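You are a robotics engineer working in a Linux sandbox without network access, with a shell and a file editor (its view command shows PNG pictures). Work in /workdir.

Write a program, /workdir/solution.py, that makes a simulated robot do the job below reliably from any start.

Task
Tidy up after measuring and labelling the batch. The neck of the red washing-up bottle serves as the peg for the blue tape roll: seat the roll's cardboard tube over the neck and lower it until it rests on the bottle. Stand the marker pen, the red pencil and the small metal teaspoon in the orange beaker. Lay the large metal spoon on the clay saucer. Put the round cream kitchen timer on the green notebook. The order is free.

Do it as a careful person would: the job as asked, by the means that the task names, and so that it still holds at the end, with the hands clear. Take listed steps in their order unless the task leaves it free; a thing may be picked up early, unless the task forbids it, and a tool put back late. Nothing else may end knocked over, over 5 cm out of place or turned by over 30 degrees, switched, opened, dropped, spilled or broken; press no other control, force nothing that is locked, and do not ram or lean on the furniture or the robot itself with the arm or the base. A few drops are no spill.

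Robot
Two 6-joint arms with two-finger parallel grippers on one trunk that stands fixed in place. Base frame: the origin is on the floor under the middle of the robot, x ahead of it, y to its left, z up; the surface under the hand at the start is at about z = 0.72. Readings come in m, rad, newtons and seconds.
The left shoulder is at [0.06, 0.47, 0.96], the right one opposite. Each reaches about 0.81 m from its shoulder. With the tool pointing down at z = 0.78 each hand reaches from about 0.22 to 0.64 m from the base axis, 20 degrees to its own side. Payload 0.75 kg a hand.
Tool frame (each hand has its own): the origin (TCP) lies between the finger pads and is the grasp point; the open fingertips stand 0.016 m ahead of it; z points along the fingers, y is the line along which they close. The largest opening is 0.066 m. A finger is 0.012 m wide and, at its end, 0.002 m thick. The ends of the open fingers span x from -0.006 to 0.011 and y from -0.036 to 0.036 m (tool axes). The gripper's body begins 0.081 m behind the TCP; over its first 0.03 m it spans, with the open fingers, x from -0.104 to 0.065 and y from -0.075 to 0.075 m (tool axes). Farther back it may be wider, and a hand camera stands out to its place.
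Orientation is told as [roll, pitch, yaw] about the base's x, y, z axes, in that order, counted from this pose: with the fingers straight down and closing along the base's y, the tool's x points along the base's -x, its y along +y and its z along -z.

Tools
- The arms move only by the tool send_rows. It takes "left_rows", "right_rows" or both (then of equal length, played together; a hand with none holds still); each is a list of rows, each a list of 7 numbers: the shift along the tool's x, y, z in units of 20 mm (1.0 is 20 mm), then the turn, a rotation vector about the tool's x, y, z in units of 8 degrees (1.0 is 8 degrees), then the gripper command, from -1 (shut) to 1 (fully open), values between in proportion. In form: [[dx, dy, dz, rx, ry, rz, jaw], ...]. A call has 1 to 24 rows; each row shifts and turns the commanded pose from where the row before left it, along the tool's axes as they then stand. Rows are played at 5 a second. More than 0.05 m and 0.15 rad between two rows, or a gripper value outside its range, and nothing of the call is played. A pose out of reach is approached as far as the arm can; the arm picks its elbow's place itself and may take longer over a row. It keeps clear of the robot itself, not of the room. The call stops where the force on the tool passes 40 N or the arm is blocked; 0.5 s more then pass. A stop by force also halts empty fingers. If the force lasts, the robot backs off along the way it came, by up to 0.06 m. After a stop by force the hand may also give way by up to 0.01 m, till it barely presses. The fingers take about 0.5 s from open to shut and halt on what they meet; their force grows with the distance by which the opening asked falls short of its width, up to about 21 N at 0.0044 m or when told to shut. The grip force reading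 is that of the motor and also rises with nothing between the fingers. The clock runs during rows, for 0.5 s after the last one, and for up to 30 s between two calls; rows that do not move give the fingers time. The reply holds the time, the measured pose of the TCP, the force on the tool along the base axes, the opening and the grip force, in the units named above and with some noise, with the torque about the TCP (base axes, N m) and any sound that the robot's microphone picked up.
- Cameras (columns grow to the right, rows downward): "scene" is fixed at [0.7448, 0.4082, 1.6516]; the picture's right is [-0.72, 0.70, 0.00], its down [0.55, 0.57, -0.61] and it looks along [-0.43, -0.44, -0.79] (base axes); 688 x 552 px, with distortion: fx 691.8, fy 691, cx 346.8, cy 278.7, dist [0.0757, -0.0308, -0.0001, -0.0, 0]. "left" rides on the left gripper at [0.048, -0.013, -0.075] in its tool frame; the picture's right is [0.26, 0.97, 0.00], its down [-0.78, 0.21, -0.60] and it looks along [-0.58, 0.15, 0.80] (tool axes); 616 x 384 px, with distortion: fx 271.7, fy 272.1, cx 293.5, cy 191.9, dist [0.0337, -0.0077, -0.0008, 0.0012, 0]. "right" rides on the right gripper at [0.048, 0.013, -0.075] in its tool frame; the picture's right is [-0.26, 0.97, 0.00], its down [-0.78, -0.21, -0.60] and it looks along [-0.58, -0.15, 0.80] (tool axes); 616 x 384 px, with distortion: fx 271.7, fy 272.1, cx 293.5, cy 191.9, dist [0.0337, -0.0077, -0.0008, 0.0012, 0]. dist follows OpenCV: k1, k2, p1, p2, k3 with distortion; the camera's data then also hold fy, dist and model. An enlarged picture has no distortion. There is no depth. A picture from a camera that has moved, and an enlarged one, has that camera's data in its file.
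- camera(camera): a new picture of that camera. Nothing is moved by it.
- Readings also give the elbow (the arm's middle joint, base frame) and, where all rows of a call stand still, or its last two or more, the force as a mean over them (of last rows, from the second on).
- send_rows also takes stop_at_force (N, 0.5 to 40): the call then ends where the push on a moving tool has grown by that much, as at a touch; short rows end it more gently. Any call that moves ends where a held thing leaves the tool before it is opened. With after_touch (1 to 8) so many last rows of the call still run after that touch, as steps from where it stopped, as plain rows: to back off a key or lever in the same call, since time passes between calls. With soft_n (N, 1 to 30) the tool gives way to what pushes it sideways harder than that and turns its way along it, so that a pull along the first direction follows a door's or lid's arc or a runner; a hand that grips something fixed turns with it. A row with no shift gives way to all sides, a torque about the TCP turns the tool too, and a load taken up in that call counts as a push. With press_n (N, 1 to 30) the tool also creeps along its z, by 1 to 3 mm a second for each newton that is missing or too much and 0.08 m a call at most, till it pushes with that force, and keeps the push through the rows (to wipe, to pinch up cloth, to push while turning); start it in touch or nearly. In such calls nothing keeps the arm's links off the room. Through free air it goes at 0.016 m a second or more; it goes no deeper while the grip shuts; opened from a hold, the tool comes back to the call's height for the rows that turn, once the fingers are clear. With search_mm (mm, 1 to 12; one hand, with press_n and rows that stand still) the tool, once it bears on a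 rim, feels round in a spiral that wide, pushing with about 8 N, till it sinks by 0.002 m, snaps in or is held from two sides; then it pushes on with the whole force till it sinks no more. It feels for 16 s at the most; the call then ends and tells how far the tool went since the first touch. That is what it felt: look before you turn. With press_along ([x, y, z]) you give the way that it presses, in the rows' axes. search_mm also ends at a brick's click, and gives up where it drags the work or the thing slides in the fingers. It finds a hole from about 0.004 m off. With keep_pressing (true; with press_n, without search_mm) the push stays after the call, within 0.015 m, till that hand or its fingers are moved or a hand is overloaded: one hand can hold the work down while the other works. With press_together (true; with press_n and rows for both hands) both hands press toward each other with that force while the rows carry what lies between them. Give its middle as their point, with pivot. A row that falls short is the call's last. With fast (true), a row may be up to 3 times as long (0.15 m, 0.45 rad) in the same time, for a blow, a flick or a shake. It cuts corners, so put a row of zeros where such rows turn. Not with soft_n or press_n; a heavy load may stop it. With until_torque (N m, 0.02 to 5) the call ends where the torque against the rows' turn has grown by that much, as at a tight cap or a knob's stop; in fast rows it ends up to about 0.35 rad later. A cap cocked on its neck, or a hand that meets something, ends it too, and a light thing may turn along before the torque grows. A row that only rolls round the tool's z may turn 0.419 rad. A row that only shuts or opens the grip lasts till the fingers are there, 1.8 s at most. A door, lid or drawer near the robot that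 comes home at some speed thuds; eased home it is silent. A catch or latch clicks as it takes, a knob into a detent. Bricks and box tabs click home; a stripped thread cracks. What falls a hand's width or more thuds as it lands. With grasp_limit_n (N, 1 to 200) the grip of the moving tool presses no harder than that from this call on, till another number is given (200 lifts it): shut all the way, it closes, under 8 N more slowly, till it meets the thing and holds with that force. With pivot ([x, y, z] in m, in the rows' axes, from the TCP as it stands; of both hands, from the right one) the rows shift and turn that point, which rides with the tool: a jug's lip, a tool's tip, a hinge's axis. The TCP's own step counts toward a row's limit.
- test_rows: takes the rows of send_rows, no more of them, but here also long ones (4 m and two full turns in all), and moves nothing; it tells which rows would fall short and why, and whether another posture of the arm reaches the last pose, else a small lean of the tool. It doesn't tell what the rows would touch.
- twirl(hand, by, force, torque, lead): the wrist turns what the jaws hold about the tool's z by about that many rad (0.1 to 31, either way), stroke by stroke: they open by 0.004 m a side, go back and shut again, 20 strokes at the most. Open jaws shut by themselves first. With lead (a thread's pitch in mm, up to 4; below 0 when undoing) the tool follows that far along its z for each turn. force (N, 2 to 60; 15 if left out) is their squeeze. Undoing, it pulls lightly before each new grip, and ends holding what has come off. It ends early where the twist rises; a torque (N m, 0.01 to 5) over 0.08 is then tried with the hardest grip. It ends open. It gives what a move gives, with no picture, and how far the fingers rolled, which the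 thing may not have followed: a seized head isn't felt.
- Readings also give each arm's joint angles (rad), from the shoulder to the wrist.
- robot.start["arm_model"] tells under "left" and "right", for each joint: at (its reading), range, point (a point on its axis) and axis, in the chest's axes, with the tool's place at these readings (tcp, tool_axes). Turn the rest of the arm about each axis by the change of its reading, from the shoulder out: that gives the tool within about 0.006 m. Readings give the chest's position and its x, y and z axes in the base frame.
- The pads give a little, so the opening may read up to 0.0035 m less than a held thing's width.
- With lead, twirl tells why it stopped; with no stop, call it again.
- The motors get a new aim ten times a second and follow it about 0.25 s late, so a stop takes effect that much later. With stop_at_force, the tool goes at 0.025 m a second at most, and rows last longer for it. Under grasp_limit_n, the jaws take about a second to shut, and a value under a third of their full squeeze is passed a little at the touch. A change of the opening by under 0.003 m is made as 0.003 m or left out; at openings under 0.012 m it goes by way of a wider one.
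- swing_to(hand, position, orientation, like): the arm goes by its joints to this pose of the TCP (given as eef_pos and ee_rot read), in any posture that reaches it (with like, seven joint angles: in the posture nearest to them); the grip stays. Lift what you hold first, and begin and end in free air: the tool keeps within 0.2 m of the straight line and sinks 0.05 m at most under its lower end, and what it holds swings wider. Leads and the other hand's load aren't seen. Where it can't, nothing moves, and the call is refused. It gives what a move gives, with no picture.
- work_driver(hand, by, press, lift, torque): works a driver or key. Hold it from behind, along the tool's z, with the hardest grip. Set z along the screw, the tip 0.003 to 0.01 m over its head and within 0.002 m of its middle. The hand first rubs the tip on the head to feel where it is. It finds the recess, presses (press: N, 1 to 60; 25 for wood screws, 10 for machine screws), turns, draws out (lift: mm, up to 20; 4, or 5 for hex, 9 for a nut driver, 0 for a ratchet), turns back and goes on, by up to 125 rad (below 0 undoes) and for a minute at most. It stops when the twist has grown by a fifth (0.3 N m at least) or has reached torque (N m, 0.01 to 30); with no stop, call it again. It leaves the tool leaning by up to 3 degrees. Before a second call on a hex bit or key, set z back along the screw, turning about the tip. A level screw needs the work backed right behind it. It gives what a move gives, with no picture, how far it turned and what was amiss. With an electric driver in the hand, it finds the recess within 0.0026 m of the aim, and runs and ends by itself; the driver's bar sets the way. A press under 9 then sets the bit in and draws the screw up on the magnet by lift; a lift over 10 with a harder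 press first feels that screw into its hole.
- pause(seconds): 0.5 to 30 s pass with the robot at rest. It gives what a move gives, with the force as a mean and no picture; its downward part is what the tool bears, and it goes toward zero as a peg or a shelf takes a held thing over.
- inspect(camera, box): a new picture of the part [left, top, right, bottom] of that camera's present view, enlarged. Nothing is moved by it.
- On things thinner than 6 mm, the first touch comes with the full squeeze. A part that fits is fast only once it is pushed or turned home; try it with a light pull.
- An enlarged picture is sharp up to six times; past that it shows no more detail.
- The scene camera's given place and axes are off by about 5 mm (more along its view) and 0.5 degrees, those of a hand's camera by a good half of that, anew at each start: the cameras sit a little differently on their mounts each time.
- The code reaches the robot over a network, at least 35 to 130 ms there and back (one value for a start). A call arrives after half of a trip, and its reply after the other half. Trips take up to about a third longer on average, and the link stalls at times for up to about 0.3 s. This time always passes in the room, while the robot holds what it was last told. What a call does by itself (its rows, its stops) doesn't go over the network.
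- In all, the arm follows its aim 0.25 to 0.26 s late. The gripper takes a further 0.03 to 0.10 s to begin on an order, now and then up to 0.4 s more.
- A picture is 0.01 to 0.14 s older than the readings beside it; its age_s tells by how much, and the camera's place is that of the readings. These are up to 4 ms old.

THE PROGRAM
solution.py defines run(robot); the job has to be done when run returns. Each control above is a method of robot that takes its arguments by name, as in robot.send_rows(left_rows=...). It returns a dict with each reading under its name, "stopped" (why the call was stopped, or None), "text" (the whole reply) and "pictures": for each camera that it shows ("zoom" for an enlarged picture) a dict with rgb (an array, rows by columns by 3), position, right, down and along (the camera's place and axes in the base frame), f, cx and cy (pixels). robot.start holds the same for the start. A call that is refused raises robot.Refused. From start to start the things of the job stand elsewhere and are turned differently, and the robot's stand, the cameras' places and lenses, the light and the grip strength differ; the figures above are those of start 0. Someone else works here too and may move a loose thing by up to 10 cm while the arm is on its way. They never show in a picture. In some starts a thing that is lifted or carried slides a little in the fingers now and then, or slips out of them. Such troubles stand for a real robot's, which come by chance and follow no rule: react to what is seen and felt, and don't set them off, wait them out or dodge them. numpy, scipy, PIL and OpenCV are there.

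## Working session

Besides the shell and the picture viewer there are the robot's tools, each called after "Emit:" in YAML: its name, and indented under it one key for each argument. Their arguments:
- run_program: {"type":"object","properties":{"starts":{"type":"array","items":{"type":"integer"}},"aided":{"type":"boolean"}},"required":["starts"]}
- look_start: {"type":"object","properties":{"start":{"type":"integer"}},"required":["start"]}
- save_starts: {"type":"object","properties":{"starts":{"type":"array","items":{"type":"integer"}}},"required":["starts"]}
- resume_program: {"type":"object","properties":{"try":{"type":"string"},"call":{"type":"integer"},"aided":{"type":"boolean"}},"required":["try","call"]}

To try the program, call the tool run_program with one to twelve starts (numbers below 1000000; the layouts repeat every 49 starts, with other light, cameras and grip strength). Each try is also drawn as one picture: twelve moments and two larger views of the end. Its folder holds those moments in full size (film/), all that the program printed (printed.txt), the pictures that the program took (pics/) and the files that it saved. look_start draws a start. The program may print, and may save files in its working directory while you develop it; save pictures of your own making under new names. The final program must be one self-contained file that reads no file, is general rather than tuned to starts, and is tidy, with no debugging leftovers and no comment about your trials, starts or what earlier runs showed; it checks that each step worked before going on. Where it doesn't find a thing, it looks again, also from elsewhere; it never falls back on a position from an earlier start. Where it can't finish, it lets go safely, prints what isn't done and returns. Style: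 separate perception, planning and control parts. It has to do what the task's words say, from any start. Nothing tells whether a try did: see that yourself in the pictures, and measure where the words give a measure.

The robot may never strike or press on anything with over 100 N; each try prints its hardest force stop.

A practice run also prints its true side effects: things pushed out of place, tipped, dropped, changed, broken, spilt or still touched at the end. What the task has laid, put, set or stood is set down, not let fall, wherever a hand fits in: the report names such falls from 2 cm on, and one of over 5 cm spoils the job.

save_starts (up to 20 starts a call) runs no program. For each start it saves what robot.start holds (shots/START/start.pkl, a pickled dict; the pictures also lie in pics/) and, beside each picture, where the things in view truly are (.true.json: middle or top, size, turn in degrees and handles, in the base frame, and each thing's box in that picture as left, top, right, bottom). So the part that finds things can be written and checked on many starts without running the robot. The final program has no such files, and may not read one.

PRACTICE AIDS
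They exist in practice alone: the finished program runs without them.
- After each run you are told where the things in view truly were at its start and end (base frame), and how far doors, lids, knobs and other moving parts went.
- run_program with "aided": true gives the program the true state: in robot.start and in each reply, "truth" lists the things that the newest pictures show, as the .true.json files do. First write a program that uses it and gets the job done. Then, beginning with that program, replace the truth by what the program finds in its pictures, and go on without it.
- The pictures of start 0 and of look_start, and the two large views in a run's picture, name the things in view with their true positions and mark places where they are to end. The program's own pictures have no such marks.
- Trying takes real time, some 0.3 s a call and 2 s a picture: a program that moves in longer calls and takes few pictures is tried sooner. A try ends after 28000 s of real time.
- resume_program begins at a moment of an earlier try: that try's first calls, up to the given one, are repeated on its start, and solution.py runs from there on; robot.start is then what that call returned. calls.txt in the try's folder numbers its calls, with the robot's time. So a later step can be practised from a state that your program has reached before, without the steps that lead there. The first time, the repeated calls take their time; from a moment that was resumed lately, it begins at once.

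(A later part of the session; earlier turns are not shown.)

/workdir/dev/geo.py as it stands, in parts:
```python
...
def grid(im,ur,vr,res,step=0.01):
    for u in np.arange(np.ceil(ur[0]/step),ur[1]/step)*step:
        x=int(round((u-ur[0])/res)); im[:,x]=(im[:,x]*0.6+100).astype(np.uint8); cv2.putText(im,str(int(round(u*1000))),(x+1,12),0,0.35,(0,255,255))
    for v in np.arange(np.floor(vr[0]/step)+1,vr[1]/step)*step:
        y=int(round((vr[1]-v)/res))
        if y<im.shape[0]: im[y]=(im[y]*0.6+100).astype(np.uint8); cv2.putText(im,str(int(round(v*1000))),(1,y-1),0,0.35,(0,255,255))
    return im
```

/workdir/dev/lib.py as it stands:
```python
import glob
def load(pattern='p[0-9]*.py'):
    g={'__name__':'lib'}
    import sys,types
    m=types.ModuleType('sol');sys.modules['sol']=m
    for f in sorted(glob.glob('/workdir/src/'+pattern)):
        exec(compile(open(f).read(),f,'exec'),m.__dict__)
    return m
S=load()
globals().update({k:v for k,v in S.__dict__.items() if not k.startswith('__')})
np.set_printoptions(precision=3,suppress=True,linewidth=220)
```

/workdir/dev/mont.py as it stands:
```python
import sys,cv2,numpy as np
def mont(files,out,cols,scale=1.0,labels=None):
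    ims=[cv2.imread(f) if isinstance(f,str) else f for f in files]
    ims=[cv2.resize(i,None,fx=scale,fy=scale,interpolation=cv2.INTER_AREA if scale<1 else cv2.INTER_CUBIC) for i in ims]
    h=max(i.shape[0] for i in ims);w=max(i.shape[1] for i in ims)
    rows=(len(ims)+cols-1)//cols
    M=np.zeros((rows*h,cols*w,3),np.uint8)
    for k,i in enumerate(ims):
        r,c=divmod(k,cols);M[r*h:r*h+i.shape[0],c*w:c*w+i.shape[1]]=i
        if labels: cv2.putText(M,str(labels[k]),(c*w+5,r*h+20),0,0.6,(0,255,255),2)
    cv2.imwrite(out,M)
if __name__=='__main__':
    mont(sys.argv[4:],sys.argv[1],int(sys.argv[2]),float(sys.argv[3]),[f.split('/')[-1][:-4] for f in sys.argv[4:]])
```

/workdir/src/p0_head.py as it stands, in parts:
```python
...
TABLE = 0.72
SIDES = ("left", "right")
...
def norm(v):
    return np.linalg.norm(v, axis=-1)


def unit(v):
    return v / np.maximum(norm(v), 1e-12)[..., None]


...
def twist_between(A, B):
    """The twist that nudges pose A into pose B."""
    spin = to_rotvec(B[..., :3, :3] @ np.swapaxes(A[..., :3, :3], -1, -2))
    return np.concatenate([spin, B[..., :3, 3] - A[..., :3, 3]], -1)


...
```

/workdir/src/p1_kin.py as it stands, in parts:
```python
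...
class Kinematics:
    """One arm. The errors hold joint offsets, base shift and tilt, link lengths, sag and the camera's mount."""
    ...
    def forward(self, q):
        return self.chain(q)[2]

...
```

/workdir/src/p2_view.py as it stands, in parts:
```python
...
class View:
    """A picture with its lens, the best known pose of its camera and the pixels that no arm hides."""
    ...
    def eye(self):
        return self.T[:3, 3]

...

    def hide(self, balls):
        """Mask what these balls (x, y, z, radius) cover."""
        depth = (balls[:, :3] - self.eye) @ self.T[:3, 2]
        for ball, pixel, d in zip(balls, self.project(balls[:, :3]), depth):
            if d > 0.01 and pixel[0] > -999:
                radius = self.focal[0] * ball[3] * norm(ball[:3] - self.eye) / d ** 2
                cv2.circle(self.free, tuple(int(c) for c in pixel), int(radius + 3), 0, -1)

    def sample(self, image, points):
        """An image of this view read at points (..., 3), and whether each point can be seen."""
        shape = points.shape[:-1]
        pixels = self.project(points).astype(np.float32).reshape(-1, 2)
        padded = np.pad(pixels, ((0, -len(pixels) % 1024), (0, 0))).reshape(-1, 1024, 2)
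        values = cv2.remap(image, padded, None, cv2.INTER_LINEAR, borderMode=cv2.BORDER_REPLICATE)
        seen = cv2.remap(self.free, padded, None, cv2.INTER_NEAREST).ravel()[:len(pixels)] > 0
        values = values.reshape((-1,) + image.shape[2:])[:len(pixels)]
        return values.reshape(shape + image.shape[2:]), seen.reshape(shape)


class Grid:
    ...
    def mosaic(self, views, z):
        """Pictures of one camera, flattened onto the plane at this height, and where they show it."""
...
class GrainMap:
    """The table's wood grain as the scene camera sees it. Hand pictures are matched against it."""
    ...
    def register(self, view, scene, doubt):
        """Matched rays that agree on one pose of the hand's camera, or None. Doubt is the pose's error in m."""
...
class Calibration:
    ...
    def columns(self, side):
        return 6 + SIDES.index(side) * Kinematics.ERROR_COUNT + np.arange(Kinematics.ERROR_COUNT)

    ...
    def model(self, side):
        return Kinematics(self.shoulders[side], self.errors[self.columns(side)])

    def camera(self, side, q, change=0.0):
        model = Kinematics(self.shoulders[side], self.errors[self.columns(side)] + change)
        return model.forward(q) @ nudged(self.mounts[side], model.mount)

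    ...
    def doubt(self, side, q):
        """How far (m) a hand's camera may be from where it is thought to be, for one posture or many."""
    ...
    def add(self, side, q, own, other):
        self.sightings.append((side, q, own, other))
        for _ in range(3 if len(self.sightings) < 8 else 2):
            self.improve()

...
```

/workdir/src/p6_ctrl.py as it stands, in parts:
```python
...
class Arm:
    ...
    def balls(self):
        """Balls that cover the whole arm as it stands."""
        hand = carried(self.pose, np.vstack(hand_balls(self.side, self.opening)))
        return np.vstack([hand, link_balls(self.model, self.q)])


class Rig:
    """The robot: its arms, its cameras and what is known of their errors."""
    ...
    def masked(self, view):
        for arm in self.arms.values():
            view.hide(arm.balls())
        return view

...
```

```bash
cd /workdir/dev; cat >> lib.py <<'E'
import pickle
class FakeRobot:
    def __init__(s,start): s.start=start
def load_log(run):
    d=pickle.load(open(glob.glob(f'/workdir/runs/{run}*/log.pkl')[0],'rb'))
    for e in d['trace']:
        if 'picture' in e and e['picture']['rgb'].ndim==1: e['picture']['rgb']=cv2.imdecode(e['picture']['rgb'],1)
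    return d
E
cat > t3.py <<'E'
from lib import *
from mont import mont
import sys
d=load_log(sys.argv[1]);rig=Rig(FakeRobot(d['start']));cal=rig.calibration
tiles=[]
for e in d['trace']:
    if e.get('camera')=='scene': rig.reply=e['reply'];tiles.append(rig.masked(View(e['picture'],cal.scene)))
rig.grain=gm=GrainMap(tiles);ims=[];lab=[]
cv2.imwrite('mos.png',gm.grid.mosaic(tiles,TABLE)[0][...,::-1]*(0.5+0.5*gm.seen[...,None]))
for e in d['trace']:
    s=e.get('camera')
    if s not in SIDES: continue
    rig.reply=e['reply'];arm=rig.arms[s];q=arm.q
    v=rig.masked(View(e['picture'],cal.camera(s,q)));T0=v.T;db=cal.doubt(s,q)
    r=gm.register(v,cal.scene,0.04)
    ims.append((v.rgb[...,::-1]*(0.6+0.4*v.free[...,None])).astype(np.uint8));lab.append('%d %s'%(len(ims),'ok' if r else 'X'))
    if r is None: print(len(ims),s,q,'fail');continue
    tw=twist_between(T0,v.T);cal.add(s,q,*r)
    for a in rig.arms.values(): a.model=cal.model(a.side)
    print(len(ims),s,q,'doubt %.1f'%(db*1000),len(r[0]),np.degrees(tw[:3]),tw[3:]*1000)
mont(ims[:24],'m.png',4,0.7,lab)
print(cal.errors[:6]*1000)
for s in SIDES: print(cal.errors[cal.columns(s)].round(4)*1000)
E
python t3.py 006
```

```text
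1 left [-0.235  0.103  2.051 -1.162  0.78  -1.809] doubt 37.6 60 [-1.596 -0.561  3.845] [-8.373  8.667  4.928]
2 left [-1.37   0.853  1.     0.84   0.834 -2.743] doubt 20.8 60 [ 0.286  0.583 -0.941] [-10.292   0.003  -2.705]
3 left [-1.319  0.609  1.518  0.571  1.66  -0.225] doubt 7.9 60 [ 0.199 -0.083 -0.039] [ 0.804 -2.753  0.571]
4 left [-1.235  0.388  1.426  0.151  0.934 -1.496] doubt 4.5 60 [-0.232 -0.102  0.067] [ 0.238 -0.947  1.256]
5 left [-1.304  0.301  1.559  0.582  1.208 -2.27 ] doubt 4.0 60 [ 0.162 -0.338  0.026] [-0.222 -0.933 -1.956]
6 left [-1.189  0.16   1.682  0.323  1.141 -2.283] doubt 3.4 60 [-0.112  0.076 -0.016] [ 0.436  0.228 -0.075]
7 left [-1.248  0.13   1.844  0.571  1.132 -1.292] doubt 3.3 60 [ 0.177  0.246 -0.129] [-0.334  0.777  1.433]
8 left [-1.308  0.047  2.03   0.707  1.054 -1.262] doubt 3.2 60 [ 0.045  0.006 -0.28 ] [ 0.315  0.778 -0.739]
9 left [-1.171 -0.033  2.07   0.373  0.884 -2.589] doubt 3.1 60 [-0.225 -0.     0.073] [ 0.991  1.135 -0.523]
10 left [-1.122  0.243  1.96   0.221 -0.072 -2.34 ] fail
11 left [-1.218  0.47   1.588 -0.118  0.401 -1.684] fail
12 left [-1.22   0.645  1.236 -0.002  0.898 -1.425] fail
13 left [-1.035  0.467  1.808 -0.049  0.791 -2.486] fail
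14 left [-0.205  0.405  2.357 -1.776  0.701 -0.526] fail
15 left [-0.885  0.474  1.97  -0.216  0.147  0.454] fail
16 left [-0.763  0.849  0.565  0.13   1.114 -1.018] fail
17 left [-0.822  0.988  1.029 -0.747  1.011  1.527] fail
18 left [-1.016  1.049  0.918  0.326  0.607  2.812] fail
19 left [-1.179  1.097  0.879  0.3    0.439  2.213] fail
20 right [ 0.123 -0.554  2.469  0.148  0.879 -2.128] doubt 32.4 60 [ 2.549 -1.682 -2.008] [-5.015  2.792 -0.553]
21 right [ 1.113  0.598  1.597 -1.897  0.045 -2.049] doubt 20.4 60 [-1.061  0.129 -0.022] [-1.563 -1.873 -7.293]
22 right [ 1.007  0.275  2.421 -1.782  0.933  0.076] doubt 6.5 60 [-0.323  0.954 -0.293] [-1.635  1.465 -2.07 ]
23 right [ 1.057  0.2    2.184 -0.638  0.378  0.442] doubt 3.7 60 [0.528 0.236 0.401] [-1.349 -0.974 -0.42 ]
24 right [ 0.77   0.124  1.951 -0.599  1.184  0.493] doubt 3.3 60 [ 0.061 -0.218 -0.033] [-0.388  0.514  0.243]
25 right [ 0.723  0.311  1.613 -0.414  1.374  0.71 ] fail
26 right [0.023 0.367 1.903 0.29  1.222 1.485] fail
27 right [-0.1    0.509  1.906  0.945  0.548  1.431] fail
28 right [-0.157  0.363  2.097  1.051  1.055  1.139] fail
29 right [-0.219  0.171  2.038  1.157  1.343  0.518] fail
30 right [-0.322  0.38   2.53   1.592  1.233 -0.387] fail
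31 right [-0.287  0.223  2.707  2.099  0.835 -1.148] fail
32 right [ 1.24   0.966  0.86  -0.111  1.279 -2.77 ] fail
33 right [ 0.855  0.81   1.293  0.572  0.756 -1.343] fail
34 right [ 0.903  0.561  1.648 -0.053  0.825 -0.09 ] fail
35 right [ 0.763  0.44   1.86  -1.686  0.34  -1.219] fail
36 right [ 0.874  0.709  1.483 -0.515  0.811  1.478] fail
37 right [ 0.997  0.358  2.39  -1.833  0.535  2.53 ] fail
38 right [-0.037  0.253  2.448  1.455  0.816 -2.594] fail
39 right [ 0.405  0.128  2.558 -1.134  0.452 -1.219] fail
[ 5.849 -6.931  3.467  6.084 -0.455  0.595]
[ 18.6  -1.8  -0.3 -53.1 -35.8   6.6  -3.5  -0.4   0.2   0.    0.5  -2.4  -0.4   0.8  -1.1  -2.9  -2.8   1.1  -2.8   0.1   0.5  -0.4  -2.3]
[-12.5  -3.8   1.4  44.9 -38.   -1.4  -2.6   0.9  -2.5   0.1  -1.2  -1.1  -0.6  -0.2   1.8  -0.6  -3.1  -5.8  -3.9   0.1   0.7  -0.3  -2.5][ WARN:0@2.449] global loadsave.cpp:1063 imwrite_ Unsupported depth image for selected encoder is fallbacked to CV_8U.
```

View /workdir/dev/m.png

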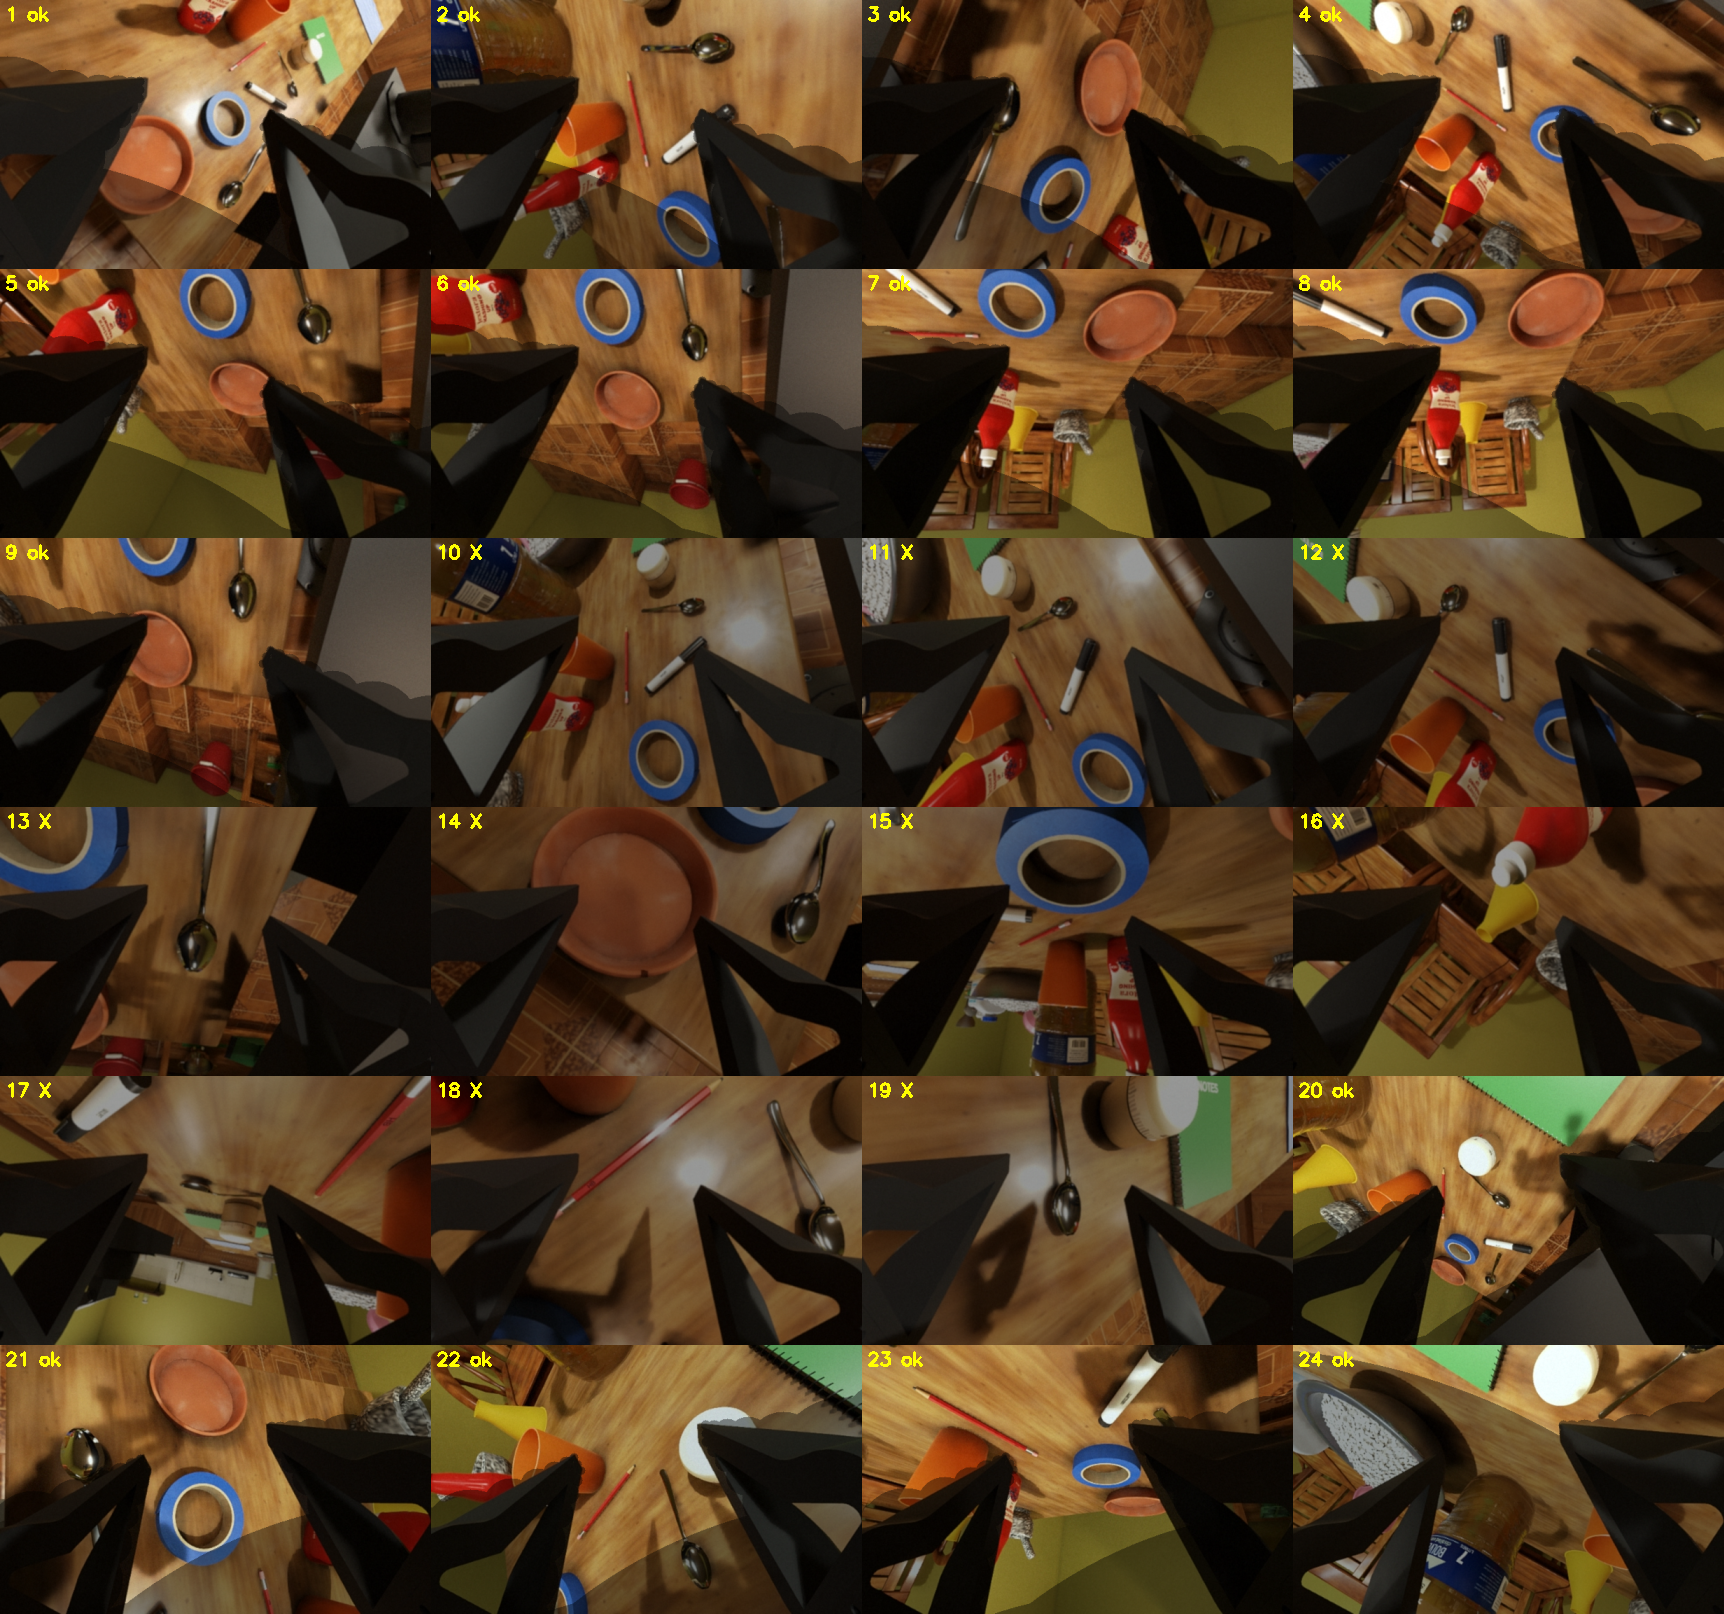

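```bash
cd /workdir; python - <<'E'
p='/workdir/src/p2_view.py';s=open(p).read()
old=s[s.index('    def hide(self, balls):'):s.index('    def sample(self')]
new='''    def rays(self, pixels):
        """Unit directions in the base frame through pixels (n, 2)."""
        flat = cv2.undistortPoints(((pixels - self.centre) / self.focal)[:, None], np.eye(3), self.lens)[:, 0]
        return unit(np.c_[flat, np.ones(len(flat))]) @ self.T[:3, :3].T

    def hide(self, balls):
        """Mask what these balls (x, y, z, radius) cover."""
        offset = balls[:, :3] - self.eye
        apart = norm(offset) > balls[:, 3] + 0.01
        spread = np.arcsin(balls[apart, 3] / norm(offset[apart])) + 4 / self.focal[0]
        columns, rows = np.meshgrid(*(np.arange(2, n, 4) for n in self.size))
        rays = self.rays(np.c_[columns.ravel(), rows.ravel()])
        free = (rays @ unit(offset[apart]).T < np.cos(spread)).all(1).reshape(rows.shape)
        self.free &= cv2.resize(free.astype(np.uint8), tuple(self.size), interpolation=cv2.INTER_NEAREST)

'''
s=s.replace(old,new);open(p,'w').write(s)
E
cd dev; python t3.py 006 2>&1 | grep -v WARN; cat > t4.py <<'E'
from lib import *
import sys
d=load_log(sys.argv[1])
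for e in d['trace']:
    if 'way' in e and e['side']==sys.argv[2]:
        print(e['speed'],e['q'].round(2),e['way'].astype(int),'lag',((e['q']-e['aim'])*1000).round(),'err',((e['q']-e['goal'])*1000).round(),(twist_between(*Kinematics([0,0,0]).forward(np.array([e['goal'],e['q']])))[3:]*1000).round(1))
E
python t4.py 006 left
```

```text
1 left [-0.235  0.103  2.051 -1.162  0.78  -1.809] doubt 37.6 60 [-1.644 -0.489  3.868] [-8.118  8.207  4.321]
2 left [-1.37   0.853  1.     0.84   0.834 -2.743] doubt 20.7 60 [ 0.285  0.394 -0.959] [-9.793  0.283 -2.709]
3 left [-1.319  0.609  1.518  0.571  1.66  -0.225] doubt 7.5 60 [ 0.112  0.039 -0.098] [ 0.843 -2.792  1.469]
4 left [-1.235  0.388  1.426  0.151  0.934 -1.496] doubt 4.1 60 [-0.111 -0.094  0.1  ] [ 0.321 -1.329  1.075]
5 left [-1.304  0.301  1.559  0.582  1.208 -2.27 ] doubt 3.8 60 [ 0.07 -0.36  0.02] [-0.407 -0.061 -1.753]
6 left [-1.189  0.16   1.682  0.323  1.141 -2.283] doubt 3.3 60 [-0.222  0.031 -0.097] [ 0.195  1.329 -0.278]
7 left [-1.248  0.13   1.844  0.571  1.132 -1.292] doubt 3.2 60 [ 0.072  0.109 -0.188] [-0.497  1.321  0.026]
8 left [-1.308  0.047  2.03   0.707  1.054 -1.262] doubt 3.1 60 [ 0.077  0.01  -0.247] [ 0.485  0.256 -0.733]
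9 left [-1.171 -0.033  2.07   0.373  0.884 -2.589] doubt 3.0 60 [-0.126  0.128  0.059] [1.536 0.699 0.262]
10 left [-1.122  0.243  1.96   0.221 -0.072 -2.34 ] doubt 3.0 60 [ 0.07   0.868 -0.648] [ 0.02  -0.314 -0.071]
11 left [-1.218  0.47   1.588 -0.118  0.401 -1.684] doubt 3.1 60 [ 0.081 -0.199  0.091] [1.246 0.503 0.144]
12 left [-1.22   0.645  1.236 -0.002  0.898 -1.425] doubt 3.1 60 [ 0.036 -0.253  0.094] [ 0.76   0.116 -0.226]
13 left [-1.035  0.467  1.808 -0.049  0.791 -2.486] doubt 2.6 60 [0.041 0.25  0.084] [ 2.379 -0.296  0.878]
14 left [-0.205  0.405  2.357 -1.776  0.701 -0.526] doubt 2.2 60 [-0.934  0.744  0.377] [-0.139  1.881 -7.271]
15 left [-0.885  0.474  1.97  -0.216  0.147  0.454] doubt 2.3 60 [-0.015 -0.279  0.151] [-0.824 -1.248  1.309]
16 left [-0.763  0.849  0.565  0.13   1.114 -1.018] doubt 2.6 60 [0.044 0.263 0.055] [ 0.809 -0.222  1.311]
17 left [-0.822  0.988  1.029 -0.747  1.011  1.527] doubt 2.3 60 [ 0.413 -0.331 -0.038] [-0.291  0.598  1.963]
18 left [-1.016  1.049  0.918  0.326  0.607  2.812] doubt 2.4 60 [ 0.152  0.211 -0.169] [ 1.001  0.095 -0.073]
19 left [-1.179  1.097  0.879  0.3    0.439  2.213] doubt 2.6 60 [ 0.348  0.277 -0.358] [ 1.106 -0.757  0.218]
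20 right [ 0.123 -0.554  2.469  0.148  0.879 -2.128] doubt 32.3 60 [ 2.535 -1.651 -2.087] [-5.368  4.534 -1.022]
21 right [ 1.113  0.598  1.597 -1.897  0.045 -2.049] doubt 20.3 60 [-1.017  0.037 -0.07 ] [-0.863 -2.256 -6.956]
22 right [ 1.007  0.275  2.421 -1.782  0.933  0.076] doubt 6.4 60 [-0.177  0.895 -0.281] [-2.046  1.469 -2.386]
23 right [ 1.057  0.2    2.184 -0.638  0.378  0.442] doubt 3.5 60 [0.512 0.34  0.403] [-0.491 -1.079 -0.32 ]
24 right [ 0.77   0.124  1.951 -0.599  1.184  0.493] doubt 3.2 60 [-0.042 -0.099 -0.072] [-0.684  0.867 -0.408]
25 right [ 0.723  0.311  1.613 -0.414  1.374  0.71 ] doubt 2.6 60 [ 0.072 -0.06  -0.184] [-0.037  0.27  -1.07 ]
26 right [0.023 0.367 1.903 0.29  1.222 1.485] doubt 2.9 60 [ 0.061 -0.016 -0.114] [-0.484  0.179 -1.289]
27 right [-0.1    0.509  1.906  0.945  0.548  1.431] doubt 2.8 60 [-0.123  0.092 -0.044] [-0.005  0.615  0.201]
28 right [-0.157  0.363  2.097  1.051  1.055  1.139] doubt 2.7 60 [-0.036  0.074  0.075] [ 0.564 -0.105 -0.159]
29 right [-0.219  0.171  2.038  1.157  1.343  0.518] doubt 2.8 60 [ 0.015 -0.173 -0.006] [-0.167 -0.208 -0.389]
30 right [-0.322  0.38   2.53   1.592  1.233 -0.387] doubt 2.8 60 [-0.059  0.213  0.067] [ 1.033  0.258 -0.099]
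31 right [-0.287  0.223  2.707  2.099  0.835 -1.148] doubt 2.8 60 [ 0.049  0.202 -0.131] [ 0.649 -0.779  1.093]
32 right [ 1.24   0.966  0.86  -0.111  1.279 -2.77 ] doubt 2.1 60 [ 0.136 -0.019 -0.094] [ 0.659 -1.154  0.156]
33 right [ 0.855  0.81   1.293  0.572  0.756 -1.343] doubt 2.0 60 [-0.106 -0.217  0.204] [ 0.877 -0.407  0.707]
34 right [ 0.903  0.561  1.648 -0.053  0.825 -0.09 ] doubt 2.1 60 [ 0.076  0.183 -0.034] [ 0.246 -0.909  0.451]
35 right [ 0.763  0.44   1.86  -1.686  0.34  -1.219] doubt 2.0 60 [-0.089  0.165 -0.05 ] [0.448 0.114 0.243]
36 right [ 0.874  0.709  1.483 -0.515  0.811  1.478] doubt 1.8 60 [-0.304 -0.911  0.094] [-1.662 -0.709 -3.429]
37 right [ 0.997  0.358  2.39  -1.833  0.535  2.53 ] doubt 2.3 60 [-0.079 -0.227 -0.189] [ 0.597  1.688 -1.135]
38 right [-0.037  0.253  2.448  1.455  0.816 -2.594] doubt 2.6 60 [ 0.095 -0.024  0.322] [ 0.891 -1.003 -0.192]
39 right [ 0.405  0.128  2.558 -1.134  0.452 -1.219] doubt 2.6 60 [-0.026  0.082  0.039] [0.672 0.519 0.713]
[ 4.845 -8.75   3.987  3.499 -0.649 -1.505]
[ 16.6   3.9   2.4 -52.6 -38.1   4.2  -1.   -1.9  -0.8  -5.8  -4.9  -3.4  -1.8   0.6  -0.7   3.4   1.5   1.1  -1.2   0.2   0.2  -0.6  -2.7]
[-15.3   8.8  -3.9  42.5 -38.9  -1.1  -2.5   2.5  -2.1   3.9  -4.9  -3.2  -3.1  -0.6  -0.3   1.2  -0.3  -5.2  -4.5   0.    1.1  -0.   -2.2]
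0.2 [ 0.06 -0.91  2.21 -0.03  1.6   0.06] [ 1 -1  1  0 -1  1] lag [ 60.   1.   1. -33.   3.  54.] err [ 62.  -9.   9. -34.  -1.  59.] [-1.8  1.7 -1.7]
0.2 [-0.24  0.1   2.05 -1.16  0.78 -1.81] [-1  1 -1 -1 -1 -1] lag [  5.  -7.   8. -18.  14.  20.] err [  3.   3.   0. -22.  11.  15.] [-0.2 -1.6  1.3]
0.2 [-1.37  0.85  1.    0.84  0.83 -2.74] [-1  1 -1  1  1 -1] lag [ 4. -7. -1. -7.  4. 10.] err [ -1.  -0.  -9.  -3.   9. -11.] [ 0.1 -0.5  3. ]
0.2 [-1.32  0.61  1.52  0.57  1.66 -0.22] [ 1 -1  1 -1  1  1] lag [ -3.  27. -13.   4.   0.  -2.] err [-63.  26. -14.  22.  -4. -56.] [-15.7 -15.6  -5.9]
0.2 [-1.24  0.39  1.43  0.15  0.93 -1.5 ] [ 1 -1 -1 -1 -1 -1] lag [-4. 32.  2.  4.  8.  4.] err [-1.  5.  3.  0. -6. -6.] [-0.5 -0.7 -3.1]
0.2 [-1.3   0.3   1.56  0.58  1.21 -2.27] [-1 -1  1  1  1 -1] lag [  4.  21.  -2.  -2. -10.   5.] err [  1. -11.  11.   5. -10.   1.] [0.4 1.  2.2]
0.2 [-1.19  0.16  1.68  0.32  1.14 -2.28] [ 1 -1  1 -1 -1 -1] lag [-2. 21. -5.  4.  5. -0.] err [ 2.  0. -3.  0. -3. -5.] [ 1.1 -1.   1.1]
0.2 [-1.25  0.13  1.84  0.57  1.13 -1.29] [-1 -1  1  1 -1  1] lag [  0.  18.  -7.  -2.  -2. -13.] err [ -4.  -2.  -2.  -0.  -7. -11.] [-1.  -2.8  1.4]
0.2 [-1.31  0.05  2.03  0.71  1.05 -1.26] [-1 -1  1  1 -1  1] lag [ 1. 18. -9. -4.  8. -7.] err [ 0. -1. -2. -1. 11.  7.] [0.2 1.7 0.8]
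0.2 [-1.17 -0.03  2.07  0.37  0.88 -2.59] [ 1 -1  1 -1 -1 -1] lag [-8. 13. -1.  9.  1. -7.] err [-6. -4.  8.  5. -7. -7.] [-1.9 -0.1 -0.5]
0.2 [-1.12  0.24  1.96  0.22 -0.07 -2.34] [ 1  1 -1 -1 -1  1] lag [  0. -15.   9.  11.  10.  -7.] err [ 9. -8.  7.  2.  9. -0.] [3.4 4.7 0.1]
0.2 [-1.22  0.47  1.59 -0.12  0.4  -1.68] [-1  1 -1 -1  1  1] lag [  2. -10.   5.   4.  -8.  -7.] err [ 1.  6. -3. -7.  2. -0.] [ 0.4 -0.3 -2.3]
0.2 [-1.22  0.64  1.24 -0.    0.9  -1.43] [-1  1 -1  1  1  1] lag [ 0. -7. -1. -4.  3.  2.] err [-1.  2. -6. -0. 11.  9.] [-0.7  0.2  0.2]
0.2 [-1.04  0.48  1.8  -0.06  0.79 -2.46] [ 1 -1  1 -1 -1 -1] lag [-3. 26. -9. -5.  2.  9.] err [-3. 12. -8. -8. -8. 16.] [-0.6 -3.8 -3.2]
0.05 [-1.04  0.47  1.8  -0.06  0.79 -2.47] [ 1 -1  1  1  1 -1] lag [ -3.  26. -11. -12.  -2.  13.] err [-0.  1. -2. -8. -5.  4.] [-0.1 -2.2  0.4]
0.05 [-1.04  0.47  1.81 -0.05  0.79 -2.49] [ 0  0  1  1  1 -1] lag [-3. 24. -8. -6. -7.  1.] err [ -0.  -2.   3.   6.  -4. -12.] [0.6 0.5 0. ]
0.05 [-1.04  0.49  1.81 -0.06  0.77 -2.47] [ 0  1  1 -1 -1  1] lag [ -2. -12.  -9.  -4.   5.   3.] err [ 0. -4. -1.  1.  3.  1.] [ 0.4 -0.2  2.1]
0.02 [-1.03  0.5   1.81 -0.06  0.75 -2.47] [ 0  1  1 -1 -1  0] lag [ -2. -12.  -7.  -4.   1.   4.] err [ 0. -1.  1.  1. -4. -0.] [ 0.5 -0.2 -0. ]
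0.05 [-1.03  0.44  1.81 -0.05  0.83 -2.47] [ 0 -1 -1  1  1 -1] lag [-2. 24.  8. -7. -8.  9.] err [ 0. -3.  9. -2. -2.  9.] [-1.6  2.4 -1.1]
0.2 [-0.22  0.41  2.37 -1.8   0.7  -0.51] [ 1  1  1 -1 -1  1] lag [-10.  -7.  -0. -21.  20.   8.] err [ -7.   6.   6. -17.  19.   4.] [-3.8 -4.3 -0.2]
0.05 [-0.21  0.41  2.36 -1.79  0.68 -0.53] [ 1 -1 -1  1 -1 -1] lag [-11.  25.   8. -18.  18.   2.] err [ -1.   1.  -1. -11.  -2.  -8.] [ 1.2 -0.1 -0. ]
0.05 [-0.21  0.4   2.36 -1.78  0.7  -0.53] [ 1 -1  0  1  1  1] lag [ -7.  26.   7. -15.  12.   1.] err [ 4.  1. -2.  3. 21. -7.] [ 0.1 -1.8  2.7]
0.2 [-0.88  0.47  1.97 -0.26  0.13  0.51] [-1  1 -1  1 -1  1] lag [  2. -11.   6. -53.   4.  43.] err [  2.  -5.  -2. -38. -14.  42.] [ 3.2 -2.9  4.7]
0.05 [-0.89  0.47  1.97 -0.21  0.13  0.5 ] [-1  1  1  1  1 -1] lag [  1. -11.  -1. -39.  -6.  35.] err [ -2.   0.  -1.  14. -18.  33.] [ 2.4 -2.3  2. ]
0.05 [-0.88  0.47  1.97 -0.22  0.15  0.45] [ 1  0  1 -1  1 -1] lag [ -6. -11.  -3. -17.  -5.  19.] err [  1.   1.  -1.   4.   1. -15.] [0.7 0.2 0. ]
0.2 [-0.76  0.84  0.59  0.16  1.1  -1.03] [ 1  1 -1  1  1 -1] lag [ -3. -11.  17.  -9.  -7.   4.] err [  3.  -0.  12.  29.  -2. -15.] [ 4.2  6.2 -3.7]
0.05 [-0.76  0.85  0.56  0.14  1.12 -1.06] [-1  0 -1 -1  1  1] lag [  4.  -2.  -1. -10.   8.  -1.] err [  3.   9. -18.   7.  15. -44.] [ 2.5  2.8 -0.1]
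0.05 [-0.76  0.85  0.56  0.13  1.11 -1.02] [-1 -1  1 -1 -1  1] lag [  6.  34. -21.  -9.  18.  -6.] err [  2.   8. -18.   1.  14.  -5.] [1.2 1.1 0.3]
0.2 [-0.83  1.    1.03 -0.74  1.    1.52] [-1  1  1 -1 -1  1] lag [ -0.  -4. -16.   4.   5. -10.] err [ -6.   7.   5.  13. -13.  -4.] [-1.8  0.6 -7.1]
0.05 [-0.82  1.    1.03 -0.76  1.    1.53] [ 1 -1 -1 -1  1  1] lag [-3. 41.  2. -4. -0.  2.] err [ 0.  7.  3. -7. -9. 11.] [-0.2 -0.  -4.5]
0.05 [-0.82  0.99  1.03 -0.75  1.01  1.53] [ 0 -1 -1  1  1 -1] lag [-2. 37.  4. -6. -2.  8.] err [ 0. -5.  2.  3. -2.  4.] [0.7 0.2 1.8]
0.2 [-1.01  1.04  0.91  0.32  0.61  2.8 ] [-1  1 -1  1 -1  1] lag [  4.  -9.   0. -11.   6.  -4.] err [ 4. -5. -4. -5.  1. -5.] [ 2.6 -0.2  4.5]
0.05 [-1.02  1.05  0.92  0.34  0.6   2.81] [-1  1  1  1 -1  1] lag [  1.  -8. -12.  -1.   5.  -5.] err [-3.  1.  4. 10. -1. -2.] [-1.2  0.3 -1.8]
0.05 [-1.02  1.05  0.92  0.33  0.61  2.81] [ 1 -1 -1 -1  1  1] lag [-3. 41.  0. -4.  2. -1.] err [-0.  4.  0. -0.  4.  4.] [-0.6  1.2 -3.1]
0.2 [-1.17  1.1   0.88  0.3   0.44  2.21] [-1  1 -1 -1 -1 -1] lag [  6.  -7.  -0. -10.  13.  19.] err [ 5.  1. -1. -6.  8. 11.] [ 2.8  2.7 -1.8]
0.05 [-1.18  1.1   0.88  0.3   0.43  2.2 ] [-1 -1  1  1 -1 -1] lag [  5.  42. -14.  -8.   8.  12.] err [-1.  2. -1. -7. -5. -7.] [-1.1 -1.2 -0.3]
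0.05 [-1.18  1.1   0.88  0.3   0.44  2.21] [ 1 -1  1  1  1  1] lag [ -2.  43. -15. -10.   4.  10.] err [ 1.  0. -2. -2.  2. 11.] [0.3 0.  0.2]
0.05 [-1.18  1.12  0.88  0.32  0.41  2.19] [ 0  1 -1  1 -1 -1] lag [-1. -7.  4. -5.  3.  9.] err [ 2. -1.  4.  5. -6. -3.] [ 1.1  0.7 -0.4]
0.02 [-1.18  1.14  0.86  0.32  0.42  2.18] [-1  1 -1 -1  0  0] lag [ 4. -3. -7. -2.  9. -0.] err [ -1.   5. -11.   8.   6.  -9.] [ 0.6 -1.2  0.6]
0.05 [-1.18  1.07  0.88  0.3   0.46  2.19] [ 1 -1  1 -1  1  1] lag [ -4.  44. -19.   7.   8. -11.] err [ -2.   2.  -3.   9.   5. -21.] [-0.2 -0.  -0.4]
0.2 [ 0.07 -0.95  2.23 -0.04  1.58  0.05] [ 1 -1  1 -1  1 -1] lag [ 65.  -6.  11. -37. -10.  57.] err [ 68. -50.  29. -44. -18.  48.] [-5.4  0.3 -2. ]
```

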